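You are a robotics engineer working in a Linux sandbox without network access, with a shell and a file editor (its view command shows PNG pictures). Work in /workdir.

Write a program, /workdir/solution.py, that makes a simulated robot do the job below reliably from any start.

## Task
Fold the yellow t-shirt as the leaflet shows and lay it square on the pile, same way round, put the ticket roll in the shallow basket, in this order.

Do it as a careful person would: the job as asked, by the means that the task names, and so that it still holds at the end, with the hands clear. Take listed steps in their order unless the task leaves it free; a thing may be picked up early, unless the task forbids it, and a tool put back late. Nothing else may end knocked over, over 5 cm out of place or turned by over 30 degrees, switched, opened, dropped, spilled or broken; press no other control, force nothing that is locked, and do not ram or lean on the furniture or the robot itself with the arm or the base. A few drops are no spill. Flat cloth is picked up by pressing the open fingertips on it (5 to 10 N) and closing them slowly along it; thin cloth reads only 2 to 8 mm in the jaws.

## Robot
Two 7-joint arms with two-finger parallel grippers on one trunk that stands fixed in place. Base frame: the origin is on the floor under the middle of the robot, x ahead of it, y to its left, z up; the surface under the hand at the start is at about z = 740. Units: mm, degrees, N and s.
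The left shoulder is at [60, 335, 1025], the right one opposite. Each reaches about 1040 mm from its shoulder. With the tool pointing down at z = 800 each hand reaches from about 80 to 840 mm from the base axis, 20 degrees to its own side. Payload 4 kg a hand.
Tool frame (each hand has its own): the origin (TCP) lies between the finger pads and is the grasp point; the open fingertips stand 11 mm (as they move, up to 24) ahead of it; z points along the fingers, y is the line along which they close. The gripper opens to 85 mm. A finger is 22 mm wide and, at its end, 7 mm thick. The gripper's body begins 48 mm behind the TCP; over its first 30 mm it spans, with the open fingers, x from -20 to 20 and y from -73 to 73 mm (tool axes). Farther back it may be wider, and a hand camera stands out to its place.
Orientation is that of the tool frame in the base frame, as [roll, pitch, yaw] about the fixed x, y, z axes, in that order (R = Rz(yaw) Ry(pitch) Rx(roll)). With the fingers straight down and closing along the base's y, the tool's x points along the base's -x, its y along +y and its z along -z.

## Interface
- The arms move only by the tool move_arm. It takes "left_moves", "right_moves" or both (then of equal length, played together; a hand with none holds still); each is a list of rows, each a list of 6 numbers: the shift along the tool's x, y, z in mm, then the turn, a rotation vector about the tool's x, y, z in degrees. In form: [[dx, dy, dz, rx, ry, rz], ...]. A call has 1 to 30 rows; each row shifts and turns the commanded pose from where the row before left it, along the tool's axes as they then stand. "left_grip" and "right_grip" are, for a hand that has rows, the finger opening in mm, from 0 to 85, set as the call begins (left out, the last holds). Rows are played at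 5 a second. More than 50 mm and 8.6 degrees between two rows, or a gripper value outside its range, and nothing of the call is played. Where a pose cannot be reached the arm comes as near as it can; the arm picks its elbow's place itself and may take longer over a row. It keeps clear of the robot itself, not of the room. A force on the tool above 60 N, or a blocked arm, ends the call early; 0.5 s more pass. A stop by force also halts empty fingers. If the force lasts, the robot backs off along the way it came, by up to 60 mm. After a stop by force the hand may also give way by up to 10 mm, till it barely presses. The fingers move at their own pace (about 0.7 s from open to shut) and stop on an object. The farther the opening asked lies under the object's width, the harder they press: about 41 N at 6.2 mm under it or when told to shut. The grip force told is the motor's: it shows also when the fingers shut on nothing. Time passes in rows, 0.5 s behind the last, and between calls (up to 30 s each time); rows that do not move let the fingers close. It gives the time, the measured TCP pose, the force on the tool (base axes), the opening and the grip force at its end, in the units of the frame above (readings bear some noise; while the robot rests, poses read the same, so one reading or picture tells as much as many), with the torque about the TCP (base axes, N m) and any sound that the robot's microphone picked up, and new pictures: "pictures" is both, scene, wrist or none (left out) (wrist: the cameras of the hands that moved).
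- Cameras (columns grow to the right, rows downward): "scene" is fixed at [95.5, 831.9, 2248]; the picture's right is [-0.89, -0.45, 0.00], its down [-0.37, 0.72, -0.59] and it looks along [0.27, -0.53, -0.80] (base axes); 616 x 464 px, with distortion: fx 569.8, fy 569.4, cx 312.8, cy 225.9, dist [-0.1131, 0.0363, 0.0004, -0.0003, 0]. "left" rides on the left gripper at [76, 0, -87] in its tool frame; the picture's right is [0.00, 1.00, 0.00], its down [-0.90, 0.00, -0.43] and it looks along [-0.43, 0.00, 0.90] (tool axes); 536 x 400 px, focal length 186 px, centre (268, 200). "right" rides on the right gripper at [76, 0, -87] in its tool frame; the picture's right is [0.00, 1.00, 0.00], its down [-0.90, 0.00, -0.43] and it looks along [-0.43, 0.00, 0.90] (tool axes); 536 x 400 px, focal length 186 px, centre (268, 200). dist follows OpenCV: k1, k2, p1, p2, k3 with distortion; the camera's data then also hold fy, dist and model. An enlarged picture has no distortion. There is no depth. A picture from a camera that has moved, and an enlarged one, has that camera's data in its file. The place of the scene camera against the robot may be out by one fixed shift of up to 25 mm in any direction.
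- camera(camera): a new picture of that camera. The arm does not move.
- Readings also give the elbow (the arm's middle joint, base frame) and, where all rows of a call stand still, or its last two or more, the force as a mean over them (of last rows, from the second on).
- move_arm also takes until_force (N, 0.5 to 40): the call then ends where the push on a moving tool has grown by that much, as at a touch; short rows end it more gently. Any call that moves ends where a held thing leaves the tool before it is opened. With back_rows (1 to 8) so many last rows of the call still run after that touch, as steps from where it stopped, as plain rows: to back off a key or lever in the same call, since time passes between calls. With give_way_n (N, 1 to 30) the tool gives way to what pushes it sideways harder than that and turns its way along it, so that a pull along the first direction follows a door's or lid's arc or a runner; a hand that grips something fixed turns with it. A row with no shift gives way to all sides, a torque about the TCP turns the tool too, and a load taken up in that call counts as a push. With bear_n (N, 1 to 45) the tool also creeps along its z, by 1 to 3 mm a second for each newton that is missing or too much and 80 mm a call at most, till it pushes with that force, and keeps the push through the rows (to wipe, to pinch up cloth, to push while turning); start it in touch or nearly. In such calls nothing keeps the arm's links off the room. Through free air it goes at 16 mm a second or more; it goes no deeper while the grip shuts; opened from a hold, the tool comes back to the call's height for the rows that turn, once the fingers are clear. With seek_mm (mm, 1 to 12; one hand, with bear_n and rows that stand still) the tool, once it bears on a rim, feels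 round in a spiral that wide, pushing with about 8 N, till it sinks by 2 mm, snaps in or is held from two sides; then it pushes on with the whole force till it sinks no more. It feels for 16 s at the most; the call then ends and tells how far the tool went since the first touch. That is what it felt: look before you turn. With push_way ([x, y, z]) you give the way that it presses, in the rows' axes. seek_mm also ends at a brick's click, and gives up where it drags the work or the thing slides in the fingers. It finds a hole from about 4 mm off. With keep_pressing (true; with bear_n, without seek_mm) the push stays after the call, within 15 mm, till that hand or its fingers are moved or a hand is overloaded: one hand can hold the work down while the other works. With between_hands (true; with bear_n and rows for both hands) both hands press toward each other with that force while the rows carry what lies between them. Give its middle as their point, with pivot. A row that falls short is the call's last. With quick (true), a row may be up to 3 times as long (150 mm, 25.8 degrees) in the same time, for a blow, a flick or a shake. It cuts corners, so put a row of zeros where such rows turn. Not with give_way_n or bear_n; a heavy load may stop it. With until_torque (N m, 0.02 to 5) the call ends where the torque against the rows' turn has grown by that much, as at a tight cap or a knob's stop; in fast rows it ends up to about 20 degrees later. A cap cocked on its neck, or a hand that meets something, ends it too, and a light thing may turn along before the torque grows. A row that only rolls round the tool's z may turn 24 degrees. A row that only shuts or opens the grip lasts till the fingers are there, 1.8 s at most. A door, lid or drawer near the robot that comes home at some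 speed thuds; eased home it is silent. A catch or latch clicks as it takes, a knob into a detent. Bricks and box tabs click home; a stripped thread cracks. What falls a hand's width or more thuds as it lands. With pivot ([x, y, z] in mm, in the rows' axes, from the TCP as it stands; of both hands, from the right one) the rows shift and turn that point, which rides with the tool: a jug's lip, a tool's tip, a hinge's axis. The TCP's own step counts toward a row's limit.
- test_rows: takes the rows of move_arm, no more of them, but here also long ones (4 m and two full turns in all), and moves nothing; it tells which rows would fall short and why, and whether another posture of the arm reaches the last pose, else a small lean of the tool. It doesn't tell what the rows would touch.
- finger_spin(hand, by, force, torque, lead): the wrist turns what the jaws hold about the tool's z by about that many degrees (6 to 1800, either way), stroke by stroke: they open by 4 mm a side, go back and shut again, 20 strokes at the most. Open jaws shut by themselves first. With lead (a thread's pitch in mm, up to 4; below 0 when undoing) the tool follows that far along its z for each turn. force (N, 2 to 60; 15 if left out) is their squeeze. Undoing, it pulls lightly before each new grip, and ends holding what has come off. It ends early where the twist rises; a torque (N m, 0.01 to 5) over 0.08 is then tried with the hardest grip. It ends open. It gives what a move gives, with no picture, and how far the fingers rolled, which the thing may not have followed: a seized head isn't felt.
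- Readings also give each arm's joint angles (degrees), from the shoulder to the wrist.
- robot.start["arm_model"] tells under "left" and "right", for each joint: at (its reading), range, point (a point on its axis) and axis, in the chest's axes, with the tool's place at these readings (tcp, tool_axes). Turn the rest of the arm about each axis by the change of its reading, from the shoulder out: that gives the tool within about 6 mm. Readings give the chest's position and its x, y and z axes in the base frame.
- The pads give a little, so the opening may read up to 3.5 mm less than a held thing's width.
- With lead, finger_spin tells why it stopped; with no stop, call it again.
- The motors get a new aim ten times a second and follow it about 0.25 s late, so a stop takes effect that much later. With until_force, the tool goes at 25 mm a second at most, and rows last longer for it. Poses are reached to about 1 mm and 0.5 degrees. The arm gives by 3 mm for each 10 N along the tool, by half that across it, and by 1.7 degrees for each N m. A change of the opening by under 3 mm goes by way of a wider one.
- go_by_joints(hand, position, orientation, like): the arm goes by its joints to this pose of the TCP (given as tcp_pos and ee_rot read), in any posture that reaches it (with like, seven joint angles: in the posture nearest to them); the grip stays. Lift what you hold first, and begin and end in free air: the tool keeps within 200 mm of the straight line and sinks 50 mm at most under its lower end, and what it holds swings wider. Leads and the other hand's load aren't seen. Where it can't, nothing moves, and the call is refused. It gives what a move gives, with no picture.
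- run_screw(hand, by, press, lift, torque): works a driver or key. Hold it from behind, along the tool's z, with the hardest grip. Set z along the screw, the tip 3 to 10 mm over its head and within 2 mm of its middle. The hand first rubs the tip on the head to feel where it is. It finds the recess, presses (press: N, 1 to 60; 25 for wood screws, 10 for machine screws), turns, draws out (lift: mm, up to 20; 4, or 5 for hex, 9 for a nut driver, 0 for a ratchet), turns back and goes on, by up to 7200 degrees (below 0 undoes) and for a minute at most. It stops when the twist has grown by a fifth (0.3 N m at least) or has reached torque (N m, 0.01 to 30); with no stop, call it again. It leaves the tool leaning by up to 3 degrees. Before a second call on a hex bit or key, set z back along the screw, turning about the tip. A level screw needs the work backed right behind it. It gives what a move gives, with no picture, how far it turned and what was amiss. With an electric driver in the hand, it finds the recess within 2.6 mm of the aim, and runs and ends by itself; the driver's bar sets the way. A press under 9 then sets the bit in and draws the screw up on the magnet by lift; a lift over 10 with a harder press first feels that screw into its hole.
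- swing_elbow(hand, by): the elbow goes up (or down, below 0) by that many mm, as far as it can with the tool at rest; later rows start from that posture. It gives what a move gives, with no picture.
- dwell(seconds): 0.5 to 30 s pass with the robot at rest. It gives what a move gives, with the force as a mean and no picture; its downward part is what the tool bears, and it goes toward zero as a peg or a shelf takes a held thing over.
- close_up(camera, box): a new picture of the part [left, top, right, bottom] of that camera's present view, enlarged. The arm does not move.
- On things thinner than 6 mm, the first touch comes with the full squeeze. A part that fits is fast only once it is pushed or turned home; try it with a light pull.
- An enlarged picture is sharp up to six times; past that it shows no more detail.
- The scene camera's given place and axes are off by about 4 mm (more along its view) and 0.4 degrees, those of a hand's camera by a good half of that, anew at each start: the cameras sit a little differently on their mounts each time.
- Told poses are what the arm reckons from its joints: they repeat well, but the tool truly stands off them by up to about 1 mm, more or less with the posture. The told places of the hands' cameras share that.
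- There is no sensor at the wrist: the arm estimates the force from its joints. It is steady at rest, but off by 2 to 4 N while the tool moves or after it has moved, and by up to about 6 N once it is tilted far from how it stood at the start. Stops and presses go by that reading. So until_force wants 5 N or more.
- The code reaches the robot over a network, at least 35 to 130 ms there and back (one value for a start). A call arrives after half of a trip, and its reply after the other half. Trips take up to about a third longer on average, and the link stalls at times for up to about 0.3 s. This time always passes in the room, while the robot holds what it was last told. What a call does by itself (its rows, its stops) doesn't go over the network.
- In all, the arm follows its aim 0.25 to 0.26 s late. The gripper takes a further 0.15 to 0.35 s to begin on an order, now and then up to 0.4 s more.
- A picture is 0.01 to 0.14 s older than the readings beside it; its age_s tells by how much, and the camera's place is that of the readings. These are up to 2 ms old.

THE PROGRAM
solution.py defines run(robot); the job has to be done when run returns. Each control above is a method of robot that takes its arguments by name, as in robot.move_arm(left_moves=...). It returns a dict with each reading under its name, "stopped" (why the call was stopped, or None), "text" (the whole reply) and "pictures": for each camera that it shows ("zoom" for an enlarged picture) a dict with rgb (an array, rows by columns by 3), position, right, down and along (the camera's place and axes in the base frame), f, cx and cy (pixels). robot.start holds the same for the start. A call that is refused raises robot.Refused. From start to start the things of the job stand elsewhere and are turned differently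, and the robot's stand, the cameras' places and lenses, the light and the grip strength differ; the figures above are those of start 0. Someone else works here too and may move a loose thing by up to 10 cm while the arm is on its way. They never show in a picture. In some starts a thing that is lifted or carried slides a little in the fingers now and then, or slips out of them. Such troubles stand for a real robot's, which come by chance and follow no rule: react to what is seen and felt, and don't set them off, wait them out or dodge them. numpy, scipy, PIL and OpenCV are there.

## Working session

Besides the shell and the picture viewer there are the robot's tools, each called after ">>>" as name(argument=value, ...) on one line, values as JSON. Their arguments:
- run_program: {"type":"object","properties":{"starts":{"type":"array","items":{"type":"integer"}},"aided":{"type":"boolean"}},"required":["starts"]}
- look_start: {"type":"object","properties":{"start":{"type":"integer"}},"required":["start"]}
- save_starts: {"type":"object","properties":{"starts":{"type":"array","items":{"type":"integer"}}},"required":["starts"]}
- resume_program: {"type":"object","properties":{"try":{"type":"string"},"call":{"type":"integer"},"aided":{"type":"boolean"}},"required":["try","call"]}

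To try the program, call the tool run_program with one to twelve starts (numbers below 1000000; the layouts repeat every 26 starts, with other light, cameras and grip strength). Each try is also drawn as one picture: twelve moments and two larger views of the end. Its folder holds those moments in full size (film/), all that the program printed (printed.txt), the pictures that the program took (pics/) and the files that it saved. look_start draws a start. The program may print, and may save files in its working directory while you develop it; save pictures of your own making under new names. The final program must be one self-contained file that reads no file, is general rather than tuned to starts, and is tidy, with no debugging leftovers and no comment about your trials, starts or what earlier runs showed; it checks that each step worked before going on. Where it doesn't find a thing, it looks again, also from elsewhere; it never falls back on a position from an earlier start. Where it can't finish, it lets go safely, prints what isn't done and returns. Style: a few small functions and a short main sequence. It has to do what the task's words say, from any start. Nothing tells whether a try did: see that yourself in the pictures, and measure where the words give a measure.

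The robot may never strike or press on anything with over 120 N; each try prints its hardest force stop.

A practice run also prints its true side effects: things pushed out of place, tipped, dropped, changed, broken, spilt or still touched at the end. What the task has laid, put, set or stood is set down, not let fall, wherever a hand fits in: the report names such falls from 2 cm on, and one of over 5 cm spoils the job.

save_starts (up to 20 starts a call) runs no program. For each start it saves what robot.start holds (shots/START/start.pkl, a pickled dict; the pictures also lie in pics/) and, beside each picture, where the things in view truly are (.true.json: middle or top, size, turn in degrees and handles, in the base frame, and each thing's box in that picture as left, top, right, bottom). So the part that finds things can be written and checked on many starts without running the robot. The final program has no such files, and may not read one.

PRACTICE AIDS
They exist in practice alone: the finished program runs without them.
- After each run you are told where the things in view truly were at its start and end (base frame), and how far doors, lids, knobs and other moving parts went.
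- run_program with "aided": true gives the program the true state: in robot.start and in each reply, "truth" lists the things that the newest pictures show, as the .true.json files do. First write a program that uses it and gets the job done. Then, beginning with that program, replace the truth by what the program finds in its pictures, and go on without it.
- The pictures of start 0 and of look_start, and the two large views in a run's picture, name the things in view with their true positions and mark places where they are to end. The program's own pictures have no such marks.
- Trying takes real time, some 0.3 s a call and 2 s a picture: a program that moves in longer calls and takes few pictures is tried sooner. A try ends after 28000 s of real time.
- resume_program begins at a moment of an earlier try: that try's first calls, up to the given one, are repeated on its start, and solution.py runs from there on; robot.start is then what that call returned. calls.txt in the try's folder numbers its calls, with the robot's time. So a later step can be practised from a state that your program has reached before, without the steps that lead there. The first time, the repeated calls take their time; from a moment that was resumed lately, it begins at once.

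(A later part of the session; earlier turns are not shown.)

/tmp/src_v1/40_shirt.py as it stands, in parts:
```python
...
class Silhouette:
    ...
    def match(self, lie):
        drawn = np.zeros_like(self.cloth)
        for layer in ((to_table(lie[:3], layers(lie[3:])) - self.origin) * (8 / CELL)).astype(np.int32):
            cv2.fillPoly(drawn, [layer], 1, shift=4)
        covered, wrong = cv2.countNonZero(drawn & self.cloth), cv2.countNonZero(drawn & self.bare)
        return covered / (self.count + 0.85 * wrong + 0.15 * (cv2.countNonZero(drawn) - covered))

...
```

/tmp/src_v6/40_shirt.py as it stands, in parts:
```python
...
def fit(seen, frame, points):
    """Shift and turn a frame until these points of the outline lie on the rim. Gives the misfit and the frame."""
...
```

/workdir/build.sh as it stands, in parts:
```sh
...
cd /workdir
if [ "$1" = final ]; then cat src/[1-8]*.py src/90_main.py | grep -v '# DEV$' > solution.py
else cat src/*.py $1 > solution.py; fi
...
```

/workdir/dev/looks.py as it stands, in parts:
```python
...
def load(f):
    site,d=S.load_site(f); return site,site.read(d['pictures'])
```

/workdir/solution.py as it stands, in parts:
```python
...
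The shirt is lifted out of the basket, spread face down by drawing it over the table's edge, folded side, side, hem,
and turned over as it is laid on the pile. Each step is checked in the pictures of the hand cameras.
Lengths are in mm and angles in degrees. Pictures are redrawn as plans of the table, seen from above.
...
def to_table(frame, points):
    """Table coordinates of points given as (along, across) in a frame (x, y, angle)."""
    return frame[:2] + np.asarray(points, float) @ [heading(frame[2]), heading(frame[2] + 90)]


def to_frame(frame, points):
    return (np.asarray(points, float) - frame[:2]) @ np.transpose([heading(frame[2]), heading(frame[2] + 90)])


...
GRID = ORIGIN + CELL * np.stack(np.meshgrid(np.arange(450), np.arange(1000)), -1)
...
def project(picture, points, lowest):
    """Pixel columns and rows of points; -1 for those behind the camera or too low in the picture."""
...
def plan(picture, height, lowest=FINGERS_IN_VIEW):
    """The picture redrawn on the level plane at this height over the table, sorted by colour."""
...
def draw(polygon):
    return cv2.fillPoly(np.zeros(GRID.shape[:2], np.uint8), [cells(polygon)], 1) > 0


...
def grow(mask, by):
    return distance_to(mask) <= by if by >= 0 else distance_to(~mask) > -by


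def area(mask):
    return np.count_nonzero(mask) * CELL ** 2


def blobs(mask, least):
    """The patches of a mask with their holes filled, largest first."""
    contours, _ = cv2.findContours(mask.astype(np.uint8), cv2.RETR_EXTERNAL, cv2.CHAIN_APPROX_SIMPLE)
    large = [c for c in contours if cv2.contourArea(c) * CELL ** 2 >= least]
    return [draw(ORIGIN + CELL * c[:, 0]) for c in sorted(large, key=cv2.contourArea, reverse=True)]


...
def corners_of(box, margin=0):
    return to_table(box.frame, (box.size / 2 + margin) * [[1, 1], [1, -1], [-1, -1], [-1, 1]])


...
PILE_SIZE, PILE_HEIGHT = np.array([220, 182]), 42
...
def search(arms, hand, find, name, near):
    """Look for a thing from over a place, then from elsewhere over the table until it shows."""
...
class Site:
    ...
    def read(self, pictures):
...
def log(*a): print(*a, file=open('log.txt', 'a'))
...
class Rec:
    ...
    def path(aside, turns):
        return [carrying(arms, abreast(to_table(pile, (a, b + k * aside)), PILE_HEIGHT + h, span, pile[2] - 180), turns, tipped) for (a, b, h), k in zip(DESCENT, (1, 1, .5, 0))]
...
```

View /workdir/pics/m.png

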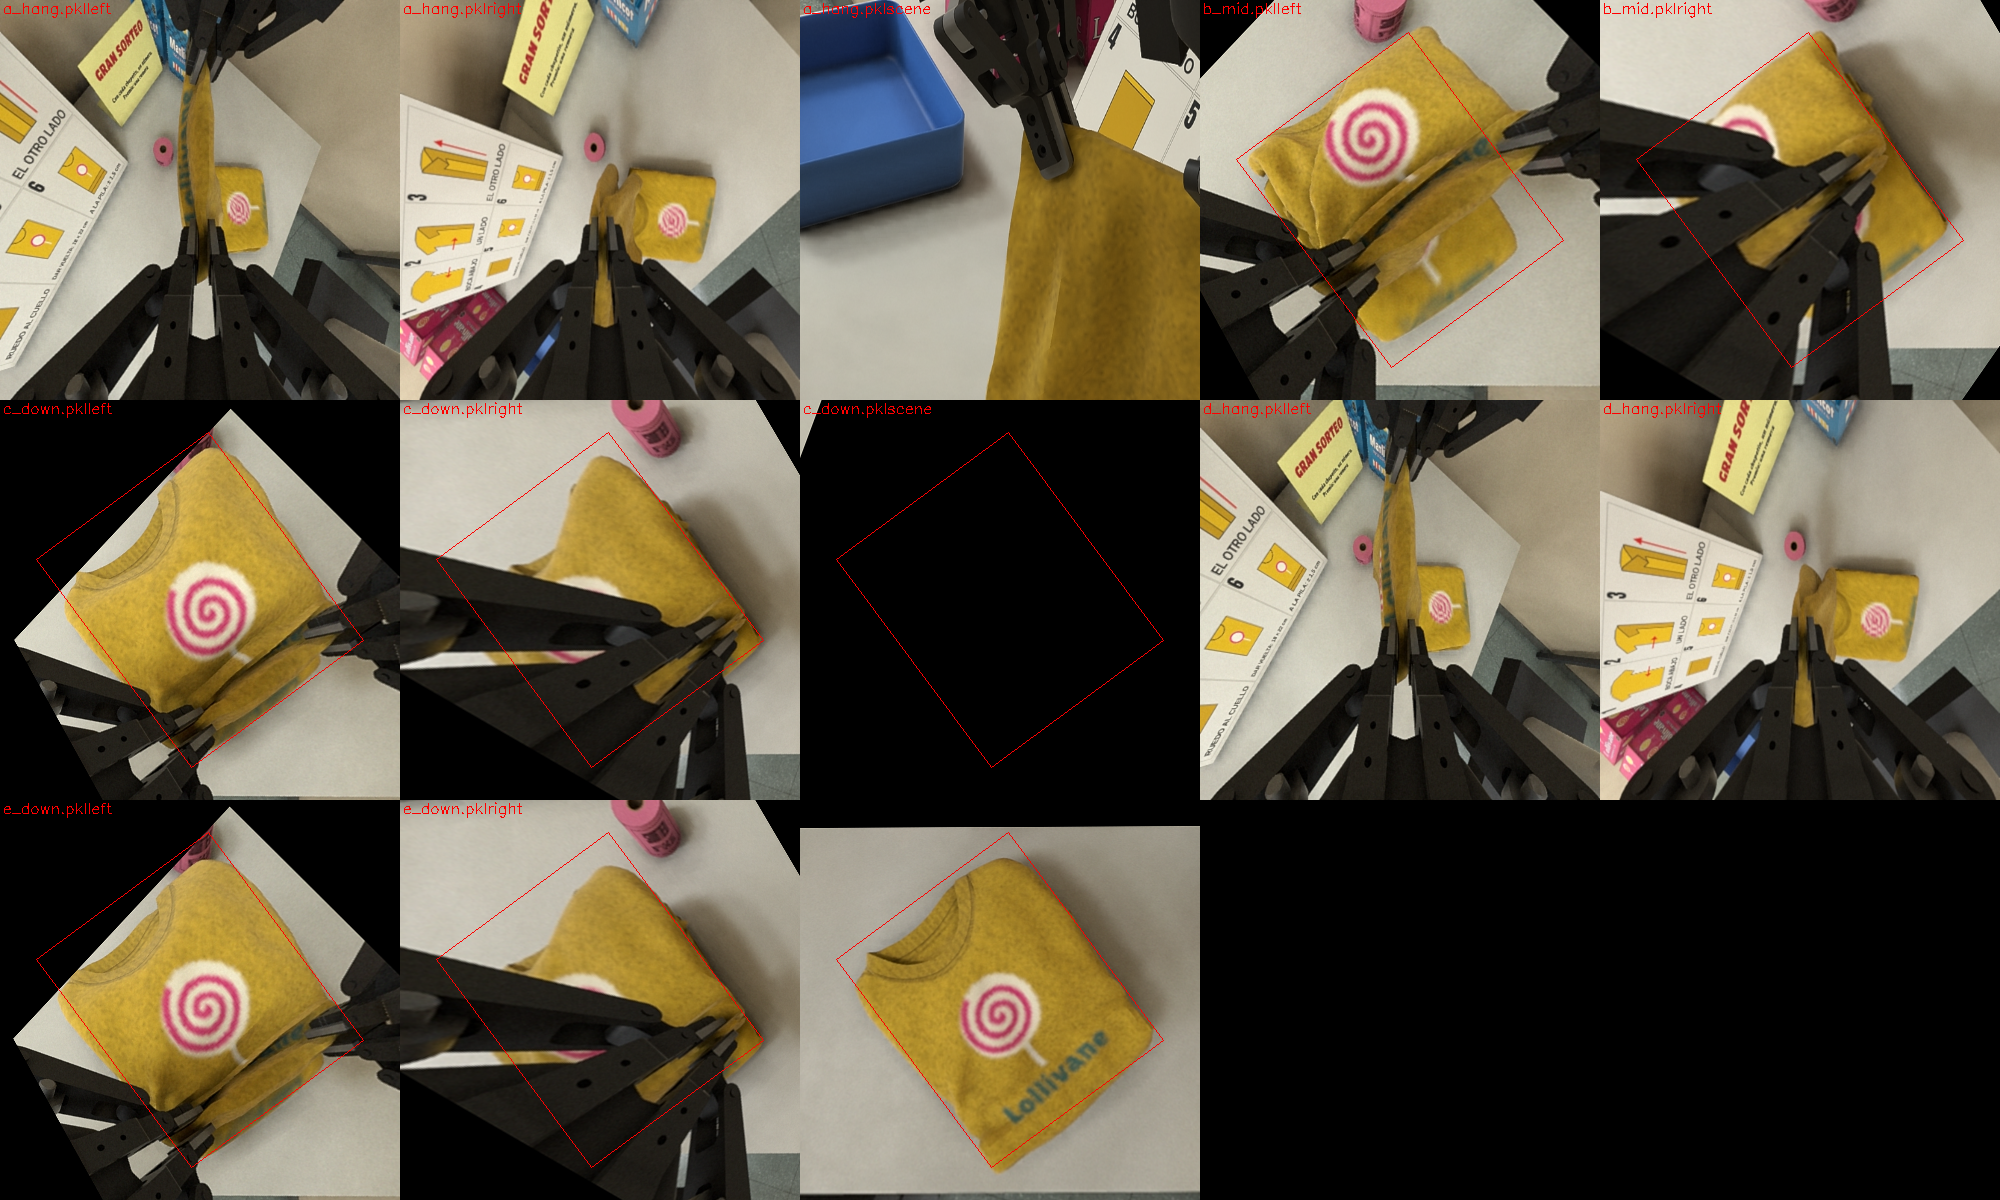

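```bash
cd /workdir && cat > dev/lay.py <<'EOF'
import glob,re,numpy as np
np.set_printoptions(precision=0,suppress=True,linewidth=200)
num=lambda s:[float(x) for x in re.findall(r'-?\d+\.?\d*',s)]
def hands(l):
    return {h:num(a)+num(b)+[float(w)] for h,a,b,w in re.findall(r' ([lr])\[([^\]]*)\]\[([^\]]*)\] F\[[^\]]*\] w([\d.]+)',l)}
for f in sorted(glob.glob('runs/0[23]*/log.txt')):
    src=open(f.replace('log.txt','solution.py')).read(); D=re.search(r'DESCENT = (\[.*\])',src)
    L=open(f).read().split('\n'); g=None; cs=[]
    for l in L:
        if 'pinch>grip' in l: g=hands(l); cs=[]
        if 'lay_on_pile>carry' in l: cs.append(hands(l))
        if re.match(r'## n\d+_box',l): box=num(l.split("'box'")[1])
        if re.match(r'## n\d+_pile',l) and cs and "'at'" in l and len(g)==2:
            at=num(l.split("'at'")[1])[:2]; ext=num(l.split("'ext'")[1]); pile=num(l.split("'pile':")[1])[:3]
            a=np.radians(box[2]); R=lambda a:np.array([[np.cos(a),np.sin(a)],[-np.sin(a),np.cos(a)]]); b=np.radians(pile[2]-180)
            print(f[5:-8].ljust(13),D and D.group(1)[6:10],'pile',np.array(pile),'pinch',R(a)@g['l'][4:6],R(a)@g['r'][4:6],'hang',R(b)@cs[0]['l'][4:6],R(b)@cs[0]['r'][4:6],'end',R(b)@cs[-1]['l'][4:6],R(b)@cs[-1]['r'][4:6],'w',cs[-1]['l'][6],cs[-1]['r'][6],'print',np.array(at),'mid',round((ext[5]+ext[6])/2),round((ext[4]+ext[7])/2)); cs=[]
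EOF
python3 dev/lay.py
```

```text
021_start12   None pile [ 573. -639.  198.] pinch [  1. -43.] [ 1. -0.] hang [ 16. -71.] [14. -5.] end [  3. -67.] [14. -5.] w 4.0 3.2 print [ -7. -12.] mid 11 13
023_start17   None pile [ 443. -398.  184.] pinch [ -0. -27.] [0. 0.] hang [ 13. -28.] [15. -1.] end [ 13. -28.] [12.  2.] w 5.6 4.8 print [-14. -14.] mid 0 5
027_start26   None pile [ 451. -505.  197.] pinch [  0. -27.] [0. 0.] hang [  6. -30.] [14. -4.] end [  6. -30.] [14. -4.] w 5.8 5.0 print [-8. -1.] mid -1 -3
027_start38   None pile [ 578. -638.  198.] pinch [  0. -45.] [ 1. -0.] hang [ 15. -73.] [14. -5.] end [  3. -67.] [14. -5.] w 2.9 5.2 print [-28.   8.] mid 4 4
027_start4    None pile [ 543. -402.  176.] pinch [  0. -27.] [0. 0.] hang [ 18. -28.] [15.  1.] end [ 17. -26.] [15.  1.] w 1.7 2.6 print [-26.  12.] mid 1 -1
027_start41   None pile [392. -96. 189.] pinch [  0. -26.] [0. 0.] hang [  8. -29.] [15. -2.] end [  2. -25.] [ 2. -3.] w 5.9 6.6 print [  8. -24.] mid -1 0
027_start7    None pile [ 431. -496.  184.] pinch [  1. -27.] [0. 0.] hang [ 13. -28.] [15. -1.] end [ 13. -28.] [15. -1.] w 5.5 4.3 print [  7. -10.] mid -2 -2
028_start38   , 23 pile [ 578. -638.  198.] pinch [  1. -46.] [0. 0.] hang [ 15. -75.] [15. -5.] end [  7. -69.] [14. -5.] w 5.2 8.4 print [-13.  11.] mid 4 2
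029_start38   , 23 pile [ 577. -637.  196.] pinch [  0. -46.] [0. 0.] hang [ 17. -70.] [14. -4.] end [ 10. -68.] [14. -4.] w 6.1 6.4 print [-11.  13.] mid -2 -8
030_start38   , 23 pile [ 578. -638.  198.] pinch [  0. -46.] [0. 0.] hang [ 13. -70.] [14. -5.] end [  7. -69.] [15. -5.] w 4.9 6.4 print [-8. -1.] mid -3 -3
031_start11   , 23 pile [ 484. -317.  190.] pinch [  0. -33.] [0. 0.] hang [  9. -35.] [15. -2.] end [ 10. -29.] [13.  4.] w 6.5 6.5 print [  3. -22.] mid -4 -3
031_start13   , 23 pile [ 424. -368.  181.] pinch [  0. -33.] [0. 0.] hang [ 11. -33.] [15. -0.] end [ 14. -27.] [3. 6.] w 6.8 5.9 print [-4. -7.] mid -4 -3
031_start14   , 23 pile [ 436. -420.  180.] pinch [  0. -30.] [0. 0.] hang [ 15. -27.] [15.  3.] end [ 15. -27.] [9. 3.] w 7.6 5.5 print [ 13. -30.] mid -7 -7
031_start29   , 23 pile [ 436. -360.  174.] pinch [  0. -34.] [0. 0.] hang [ 12. -32.] [15.  2.] end [ 18. -25.] [2. 9.] w 7.6 7.6 print [11. 13.] mid -5 -7
031_start67   , 23 pile [389. -99. 190.] pinch [  0. -30.] [-0.  3.] hang [  5. -34.] [15. -2.] end [ 11. -23.] [-1.  9.] w 7.5 6.8 print [  6. -10.] mid 2 6
032_start20   , 23 pile [ 506. -463.  182.] pinch [  0. -33.] [0. 0.] hang [ 26. -43.] [15. -0.] end [ 14. -30.] [15.  3.] w 6.8 6.8 print [6. 5.] mid 4 1
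032_start23   , 23 pile [ 525. -434.  180.] pinch [ -0. -30.] [0. 0.] hang [ 27. -39.] [15.  0.] end [ 12. -30.] [15.  0.] w 6.9 6.9 print [ 6. -0.] mid 1 3
032_start24   , 23 pile [ 442. -343.  180.] pinch [  1. -33.] [0. 0.] hang [ 15. -26.] [15.  5.] end [ 16. -27.] [6. 9.] w 6.7 6.4 print [ -4. -21.] mid -10 -13
032_start25   , 23 pile [ 514. -481.  166.] pinch [ -0. -33.] [ 1. -0.] hang [ 47. -38.] [16.  4.] end [ 22. -25.] [13.  9.] w 5.6 5.6 print [-12. -18.] mid -11 -14
033_start16   , 12 pile [ 527. -494.  180.] pinch [ -0. -33.] [0. 0.] hang [ 29. -51.] [15.  0.] end [ 15. -30.] [15.  3.] w 6.0 7.2 print [-9. -0.] mid 7 7
033_start30   , 12 pile [ 542. -405.  176.] pinch [ -0. -33.] [0. 0.] hang [ 30. -40.] [15.  1.] end [ 14. -32.] [15.  1.] w 7.1 6.8 print [  3. -15.] mid 0 0
033_start32   , 12 pile [ 582. -338.  182.] pinch [  1. -30.] [0. 0.] hang [ 22. -37.] [15. -1.] end [ 14. -31.] [15. -1.] w 6.4 6.0 print [-2. -8.] mid 7 11
033_start36   , 12 pile [ 518. -444.  198.] pinch [  0. -33.] [0. 0.] hang [ 11. -42.] [14. -5.] end [  8. -37.] [14. -5.] w 5.9 5.9 print [-4. -2.] mid 0 -1
033_start37   , 12 pile [ 486. -312.  188.] pinch [  1. -30.] [0. 0.] hang [ 11. -29.] [16.  1.] end [ 12. -29.] [12.  1.] w 6.1 4.8 print [-14.  -8.] mid -3 -3
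033_start40   , 12 pile [ 433. -423.  180.] pinch [  0. -33.] [0. 0.] hang [ 18. -33.] [15.  0.] end [ 15. -27.] [12.  6.] w 6.9 7.1 print [ -5. -17.] mid -1 1
033_start44   , 12 pile [ 429. -587.  184.] pinch [ -1. -33.] [0. 0.] hang [ 28. -56.] [15. -1.] end [ 12. -37.] [15. -1.] w 6.7 7.2 print [ 18. -12.] mid -4 0
037_start104  , 12 pile [ 450. -503.  196.] pinch [  0. -27.] [1. 0.] hang [  9. -43.] [14. -4.] end [  7. -30.] [14. -4.] w 6.8 6.1 print [  3. -20.] mid -6 -10
037_start105  , 12 pile [ 489. -317.  188.] pinch [ -0. -33.] [0. 0.] hang [ 10. -35.] [15. -2.] end [ 11. -32.] [12.  1.] w 8.1 6.0 print [-11.  16.] mid -5 -8
037_start106  , 12 pile [ 445. -558.  184.] pinch [  0. -33.] [0. 0.] hang [ 27. -53.] [15. -1.] end [ 11. -34.] [15. -1.] w 6.5 6.8 print [-9.  7.] mid 6 7
037_start109  , 12 pile [ 541. -554.  211.] pinch [  0. -33.] [0. 0.] hang [  3. -58.] [13. -8.] end [ -5. -49.] [13. -8.] w 4.8 6.8 print [-11.  31.] mid 4 6
037_start109  , 12 pile [ 533. -558.  211.] pinch [  0. -33.] [0. 0.] hang [  1. -57.] [13. -8.] end [ -5. -49.] [13. -8.] w 4.8 5.5 print [-8. 19.] mid 5 9
037_start112  , 12 pile [ 479. -390.  216.] pinch [  0. -33.] [ 1. -0.] hang [ -3. -31.] [13. -2.] end [ -3. -31.] [13. -2.] w 7.1 7.1 print [ 12. -19.] mid -4 -2
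037_start113  , 12 pile [ 485. -498.  145.] pinch [  0. -30.] [0. 0.] hang [ 66. -27.] [12.  9.] end [ 28. -14.] [ 7. 16.] w 6.8 7.2 print [10. 16.] mid -1 2
037_start116  , 12 pile [ 581. -636.  198.] pinch [  1. -44.] [0. 0.] hang [ 24. -79.] [13. -8.] end [  9. -71.] [14. -5.] w 5.2 7.2 print [-15.  12.] mid 4 3
037_start121  , 12 pile [ 448. -398.  184.] pinch [ -1. -33.] [0. 0.] hang [ 13. -34.] [15. -1.] end [ 13. -28.] [12.  5.] w 7.2 6.8 print [-5.  3.] mid 8 12
037_start121  , 12 pile [ 426. -383.  182.] pinch [  0. -30.] [0. 0.] hang [ 14. -31.] [15. -1.] end [ 14. -28.] [6. 6.] w 6.8 6.5 print [ -5. -15.] mid -2 -1
037_start123  , 12 pile [ 465. -294.  156.] pinch [  1. -30.] [0. 0.] hang [ 25. -20.] [14.  6.] end [ 25. -19.] [-1.  9.] w 3.6 7.9 print [ 2. -2.] mid 2 6
037_start125  , 12 pile [ 444. -306.  187.] pinch [  0. -33.] [0. 0.] hang [ 11. -32.] [15.  1.] end [ 12. -29.] [3. 3.] w 7.3 7.6 print [-7.  1.] mid 9 11
```

```bash
cd /workdir && cat > dev/sc.py <<'EOF'
import glob,re,numpy as np
np.set_printoptions(precision=0,suppress=True,linewidth=200)
num=lambda s:[float(x) for x in re.findall(r'-?\d+\.?\d*',s)]
R=lambda a:np.array([[np.cos(a),np.sin(a)],[-np.sin(a),np.cos(a)]])
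rows=[]
for f in sorted(glob.glob('runs/0[23]*/log.txt')):
    L=open(f).read().split('\n'); tr=None; laid=False
    for l in L:
        if l.startswith('   truth'): v=num(l); tr=np.array(v[:15]).reshape(5,3)[:,:2]
        if 'lay_on_pile>carry' in l: laid=True
        if tr is None: continue
        if re.match(r'## n\d+_spread',l) and "'fit'" in l: fit=num(l.split("'fit'")[1].replace('float64','')); sp=(tr-fit[1:3])@R(np.radians(fit[3])).T
        if re.match(r'## n\d+_box',l): box=num(l.split("'box'")[1]); t0=(tr-box[:2])@R(np.radians(box[2])).T
        if re.match(r'## n\d+_pile',l) and laid and "'at'" in l:
            laid=False; at=num(l.split("'at'")[1])[:2]; pile=num(l.split("'pile':")[1])[:3]; t1=(tr-pile[:2])@R(np.radians(pile[2]-180)).T
            r=[fit[0],sp[4,1],t0[:2,1].mean(),t0[4,1],t1[:2,1].mean(),t1[4,1],-at[1]]; rows.append(r)
            print(f[5:-8].ljust(13),'width %4.0f neck spread %4.0f | table hem %4.0f neck %4.0f | pile hem %4.0f neck %4.0f print %4.0f'%tuple(r))
rows=np.array(rows)[3:]; np.set_printoptions(precision=2); print(rows.mean(0),rows.std(0)); print(np.corrcoef(rows.T))
EOF
python3 dev/sc.py
```

```text
020_start12   width   32 neck spread  363 | table hem  -15 neck   -9 | pile hem  -44 neck  -13 print  -14
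021_start12   width   32 neck spread  156 | table hem   11 neck   -1 | pile hem  -20 neck    3 print   12
023_start17   width  290 neck spread  -30 | table hem    3 neck  -20 | pile hem    8 neck  -10 print   14
027_start26   width  313 neck spread    2 | table hem   17 neck   -4 | pile hem   12 neck   -7 print    1
027_start38   width  314 neck spread   -3 | table hem   17 neck   -8 | pile hem   16 neck   -7 print   -8
027_start4    width  312 neck spread   -6 | table hem   12 neck  -12 | pile hem   14 neck  -26 print  -12
027_start41   width  308 neck spread  -12 | table hem  -10 neck   17 | pile hem  -35 neck   18 print   24
027_start7    width  309 neck spread   -2 | table hem   22 neck    2 | pile hem    2 neck    3 print   10
028_start38   width  309 neck spread   -2 | table hem   12 neck   -3 | pile hem   15 neck   -9 print  -11
029_start38   width  309 neck spread   -2 | table hem   21 neck  -12 | pile hem   30 neck  -13 print  -13
030_start38   width  309 neck spread   -2 | table hem    8 neck   -5 | pile hem   16 neck    7 print    1
031_start11   width  312 neck spread   -7 | table hem   -5 neck   13 | pile hem  -13 neck   23 print   22
031_start13   width  310 neck spread  -11 | table hem    2 neck   -6 | pile hem    0 neck   -1 print    7
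031_start14   width  302 neck spread    9 | table hem   -5 neck   16 | pile hem  -10 neck   44 print   30
031_start29   width  310 neck spread    8 | table hem   17 neck    6 | pile hem   17 neck   23 print  -13
031_start67   width  314 neck spread   -5 | table hem    2 neck    7 | pile hem  -17 neck    2 print   10
032_start20   width  305 neck spread   -0 | table hem   -5 neck  -10 | pile hem   -0 neck  -11 print   -5
032_start23   width  305 neck spread    2 | table hem    8 neck   -4 | pile hem   10 neck   10 print    0
032_start24   width  312 neck spread   -1 | table hem    7 neck   10 | pile hem   22 neck   23 print   21
032_start25   width  311 neck spread   -2 | table hem   -3 neck    1 | pile hem   11 neck   22 print   18
033_start16   width  311 neck spread    1 | table hem   14 neck    2 | pile hem    0 neck  -15 print    0
033_start30   width  316 neck spread   -1 | table hem    7 neck    9 | pile hem    8 neck    8 print   15
033_start32   width  306 neck spread   -2 | table hem   -4 neck    5 | pile hem  -15 neck    5 print    8
033_start36   width  313 neck spread   -6 | table hem    9 neck   -9 | pile hem   -6 neck   -2 print    2
033_start37   width  305 neck spread    6 | table hem   21 neck   15 | pile hem   18 neck   24 print    8
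033_start40   width  306 neck spread    5 | table hem    7 neck   15 | pile hem   -5 neck    6 print   17
033_start44   width  312 neck spread   -6 | table hem    8 neck  -13 | pile hem   -1 neck    9 print   12
[309.66  -1.51   7.57   1.38   3.8    5.59   5.95] [ 3.52  5.17  9.16  9.62 14.56 15.6  12.21]
[[ 1.   -0.47  0.17 -0.24  0.12 -0.3  -0.11]
 [-0.47  1.    0.33  0.29  0.38  0.35 -0.05]
 [ 0.17  0.33  1.   -0.33  0.71 -0.38 -0.6 ]
 [-0.24  0.29 -0.33  1.   -0.43  0.71  0.71]
 [ 0.12  0.38  0.71 -0.43  1.   -0.23 -0.58]
 [-0.3   0.35 -0.38  0.71 -0.23  1.    0.72]
 [-0.11 -0.05 -0.6   0.71 -0.58  0.72  1.  ]]
```

```bash
cd /workdir && cat > dev/col.py <<'EOF'
import glob,re,numpy as np,pickle,sys,cv2; sys.path.insert(0,'/workdir')
from solution import *
np.set_printoptions(precision=0,suppress=True,linewidth=200)
num=lambda s:[float(x) for x in re.findall(r'-?\d+\.?\d*',s)]
rows=[];ims=[]
for f in sorted(glob.glob('runs/0[23]*/log.txt')):
    if f<'runs/027': continue
    L=open(f).read().split('\n'); tr=None; laid=False
    for l in L:
        if l.startswith('   truth'): v=num(l); tr=np.array(v[:15]).reshape(5,3)[:,:2]
        if 'lay_on_pile>carry' in l: laid=True
        if (m:=re.match(r'## (n\d+_pile)',l)) and laid:
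            laid=False; d=pickle.load(open(f[:-7]+m.group(1)+'.pkl','rb')); pile=d['site']['pile']; p=d['pictures'][0]
            view=plan(p,PILE_HEIGHT+20); cloth=max(blobs(view.yellow,500),key=lambda patch: area(patch&draw(corners_of(pile))))
            sweet=to_frame(pile.frame,GRID[cloth&view.pink]).mean(0); pr=to_frame(pile.frame,GRID[grow(cloth,-8)&~view.yellow]); st=pr[np.linalg.norm(pr-sweet,axis=1)>42]; st=st[st[:,0]>sweet[0]+30]; stick=st.mean(0)
            nk=to_frame(pile.frame,tr[4])[1] if tr is not None else np.nan
            print(f[5:-8].ljust(13),sweet,stick,len(st),'neck %.0f est %.0f'%(nk,2*sweet[1]-stick[1])); rows.append([sweet[1],stick[1],nk])
            a,b=np.meshgrid(np.arange(-140,140.),np.arange(-125,125.),indexing='ij'); P=np.dstack([to_table(pile.frame,np.dstack([a,b])),np.full(a.shape,802)])
            im=cv2.remap(np.ascontiguousarray(p['rgb'][...,::-1]),*project(p,P,9),2); cv2.line(im,(125,0),(125,279),(0,0,255),1); cv2.circle(im,(int(125+2*sweet[1]-stick[1]),60),3,(255,0,0),-1)
            if tr is not None: cv2.circle(im,(int(125+nk),45),3,(255,255,255),-1)
            cv2.putText(im,f[5:-8],(2,13),0,.5,(0,0,255),1); ims.append(im)
r=np.array(rows); r=r[np.isfinite(r).all(1)]; c=np.linalg.lstsq(r[:,:2],r[:,2],rcond=None)[0]; print(c*100,(r[:,:2]@c-r[:,2]).std(),(r[:,0]-r[:,2]).std())
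while len(ims)%8: ims.append(ims[0]*0)
cv2.imwrite('/workdir/pics/m.png',np.vstack([np.hstack(ims[i:i+8]) for i in range(0,len(ims),8)]))
EOF
python3 dev/col.py
```

```text
027_start26   [-8. -1.] [61. -1.] 259 neck 7 est -1
027_start38   [-28.   8.] [43.  5.] 257 neck 7 est 10
027_start4    [-26.  12.] [43.  7.] 278 neck 26 est 17
027_start41   [  8. -24.] [ 69. -21.] 232 neck -18 est -27
027_start7    [  7. -10.] [ 72. -10.] 268 neck -3 est -10
028_start38   [-13.  11.] [60.  8.] 278 neck 9 est 15
029_start38   [-11.  13.] [62. 10.] 287 neck 13 est 16
030_start38   [-8. -1.] [62.  4.] 262 neck -7 est -7
031_start11   [  3. -22.] [ 73. -16.] 273 neck -23 est -27
031_start13   [-4. -7.] [68. -4.] 278 neck 1 est -10
031_start14   [ 13. -31.] [ 78. -18.] 242 neck -44 est -43
031_start29   [11. 13.] [75. 19.] 212 neck -23 est 8
031_start67   [  6. -10.] [78. -7.] 248 neck -2 est -12
032_start20   [6. 5.] [77. 10.] 273 neck 11 est 0
032_start23   [ 6. -0.] [73.  6.] 270 neck -10 est -6
032_start24   [ -4. -21.] [ 68. -17.] 250 neck -23 est -24
032_start25   [-12. -17.] [60. -7.] 280 neck -22 est -28
033_start16   [-9. -0.] [63. -5.] 244 neck 15 est 5
033_start30   [  3. -15.] [ 73. -11.] 245 neck -8 est -19
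033_start32   [-2. -8.] [ 70. -10.] 258 neck -5 est -6
033_start36   [-4. -2.] [66. -1.] 237 neck 2 est -3
033_start37   [-14.  -8.] [56.  1.] 293 neck -24 est -16
033_start40   [ -5. -17.] [ 66. -18.] 262 neck -6 est -15
033_start44   [ 18. -12.] [84. -0.] 264 neck -9 est -23
037_start104  [  3. -20.] [69. -6.] 241 neck nan est -34
037_start105  [-11.  16.] [60. 13.] 268 neck nan est 19
037_start106  [-9.  7.] [64.  3.] 283 neck nan est 11
037_start109  [-11.  31.] [63. 23.] 299 neck nan est 40
037_start109  [-8. 19.] [65. 13.] 240 neck nan est 25
037_start112  [ 12. -19.] [ 81. -10.] 260 neck nan est -27
037_start113  [10. 16.] [78. 13.] 261 neck nan est 19
037_start116  [-15.  12.] [57.  2.] 263 neck nan est 22
037_start121  [-5.  3.] [61.  0.] 257 neck nan est 7
037_start121  [ -5. -15.] [65. -6.] 263 neck nan est -23
037_start123  [ 2. -2.] [75. -2.] 278 neck nan est -2
037_start125  [-7.  1.] [62. -0.] 249 neck nan est 2
[ 215. -165.] 7.817063063002918 10.870987842843128
```

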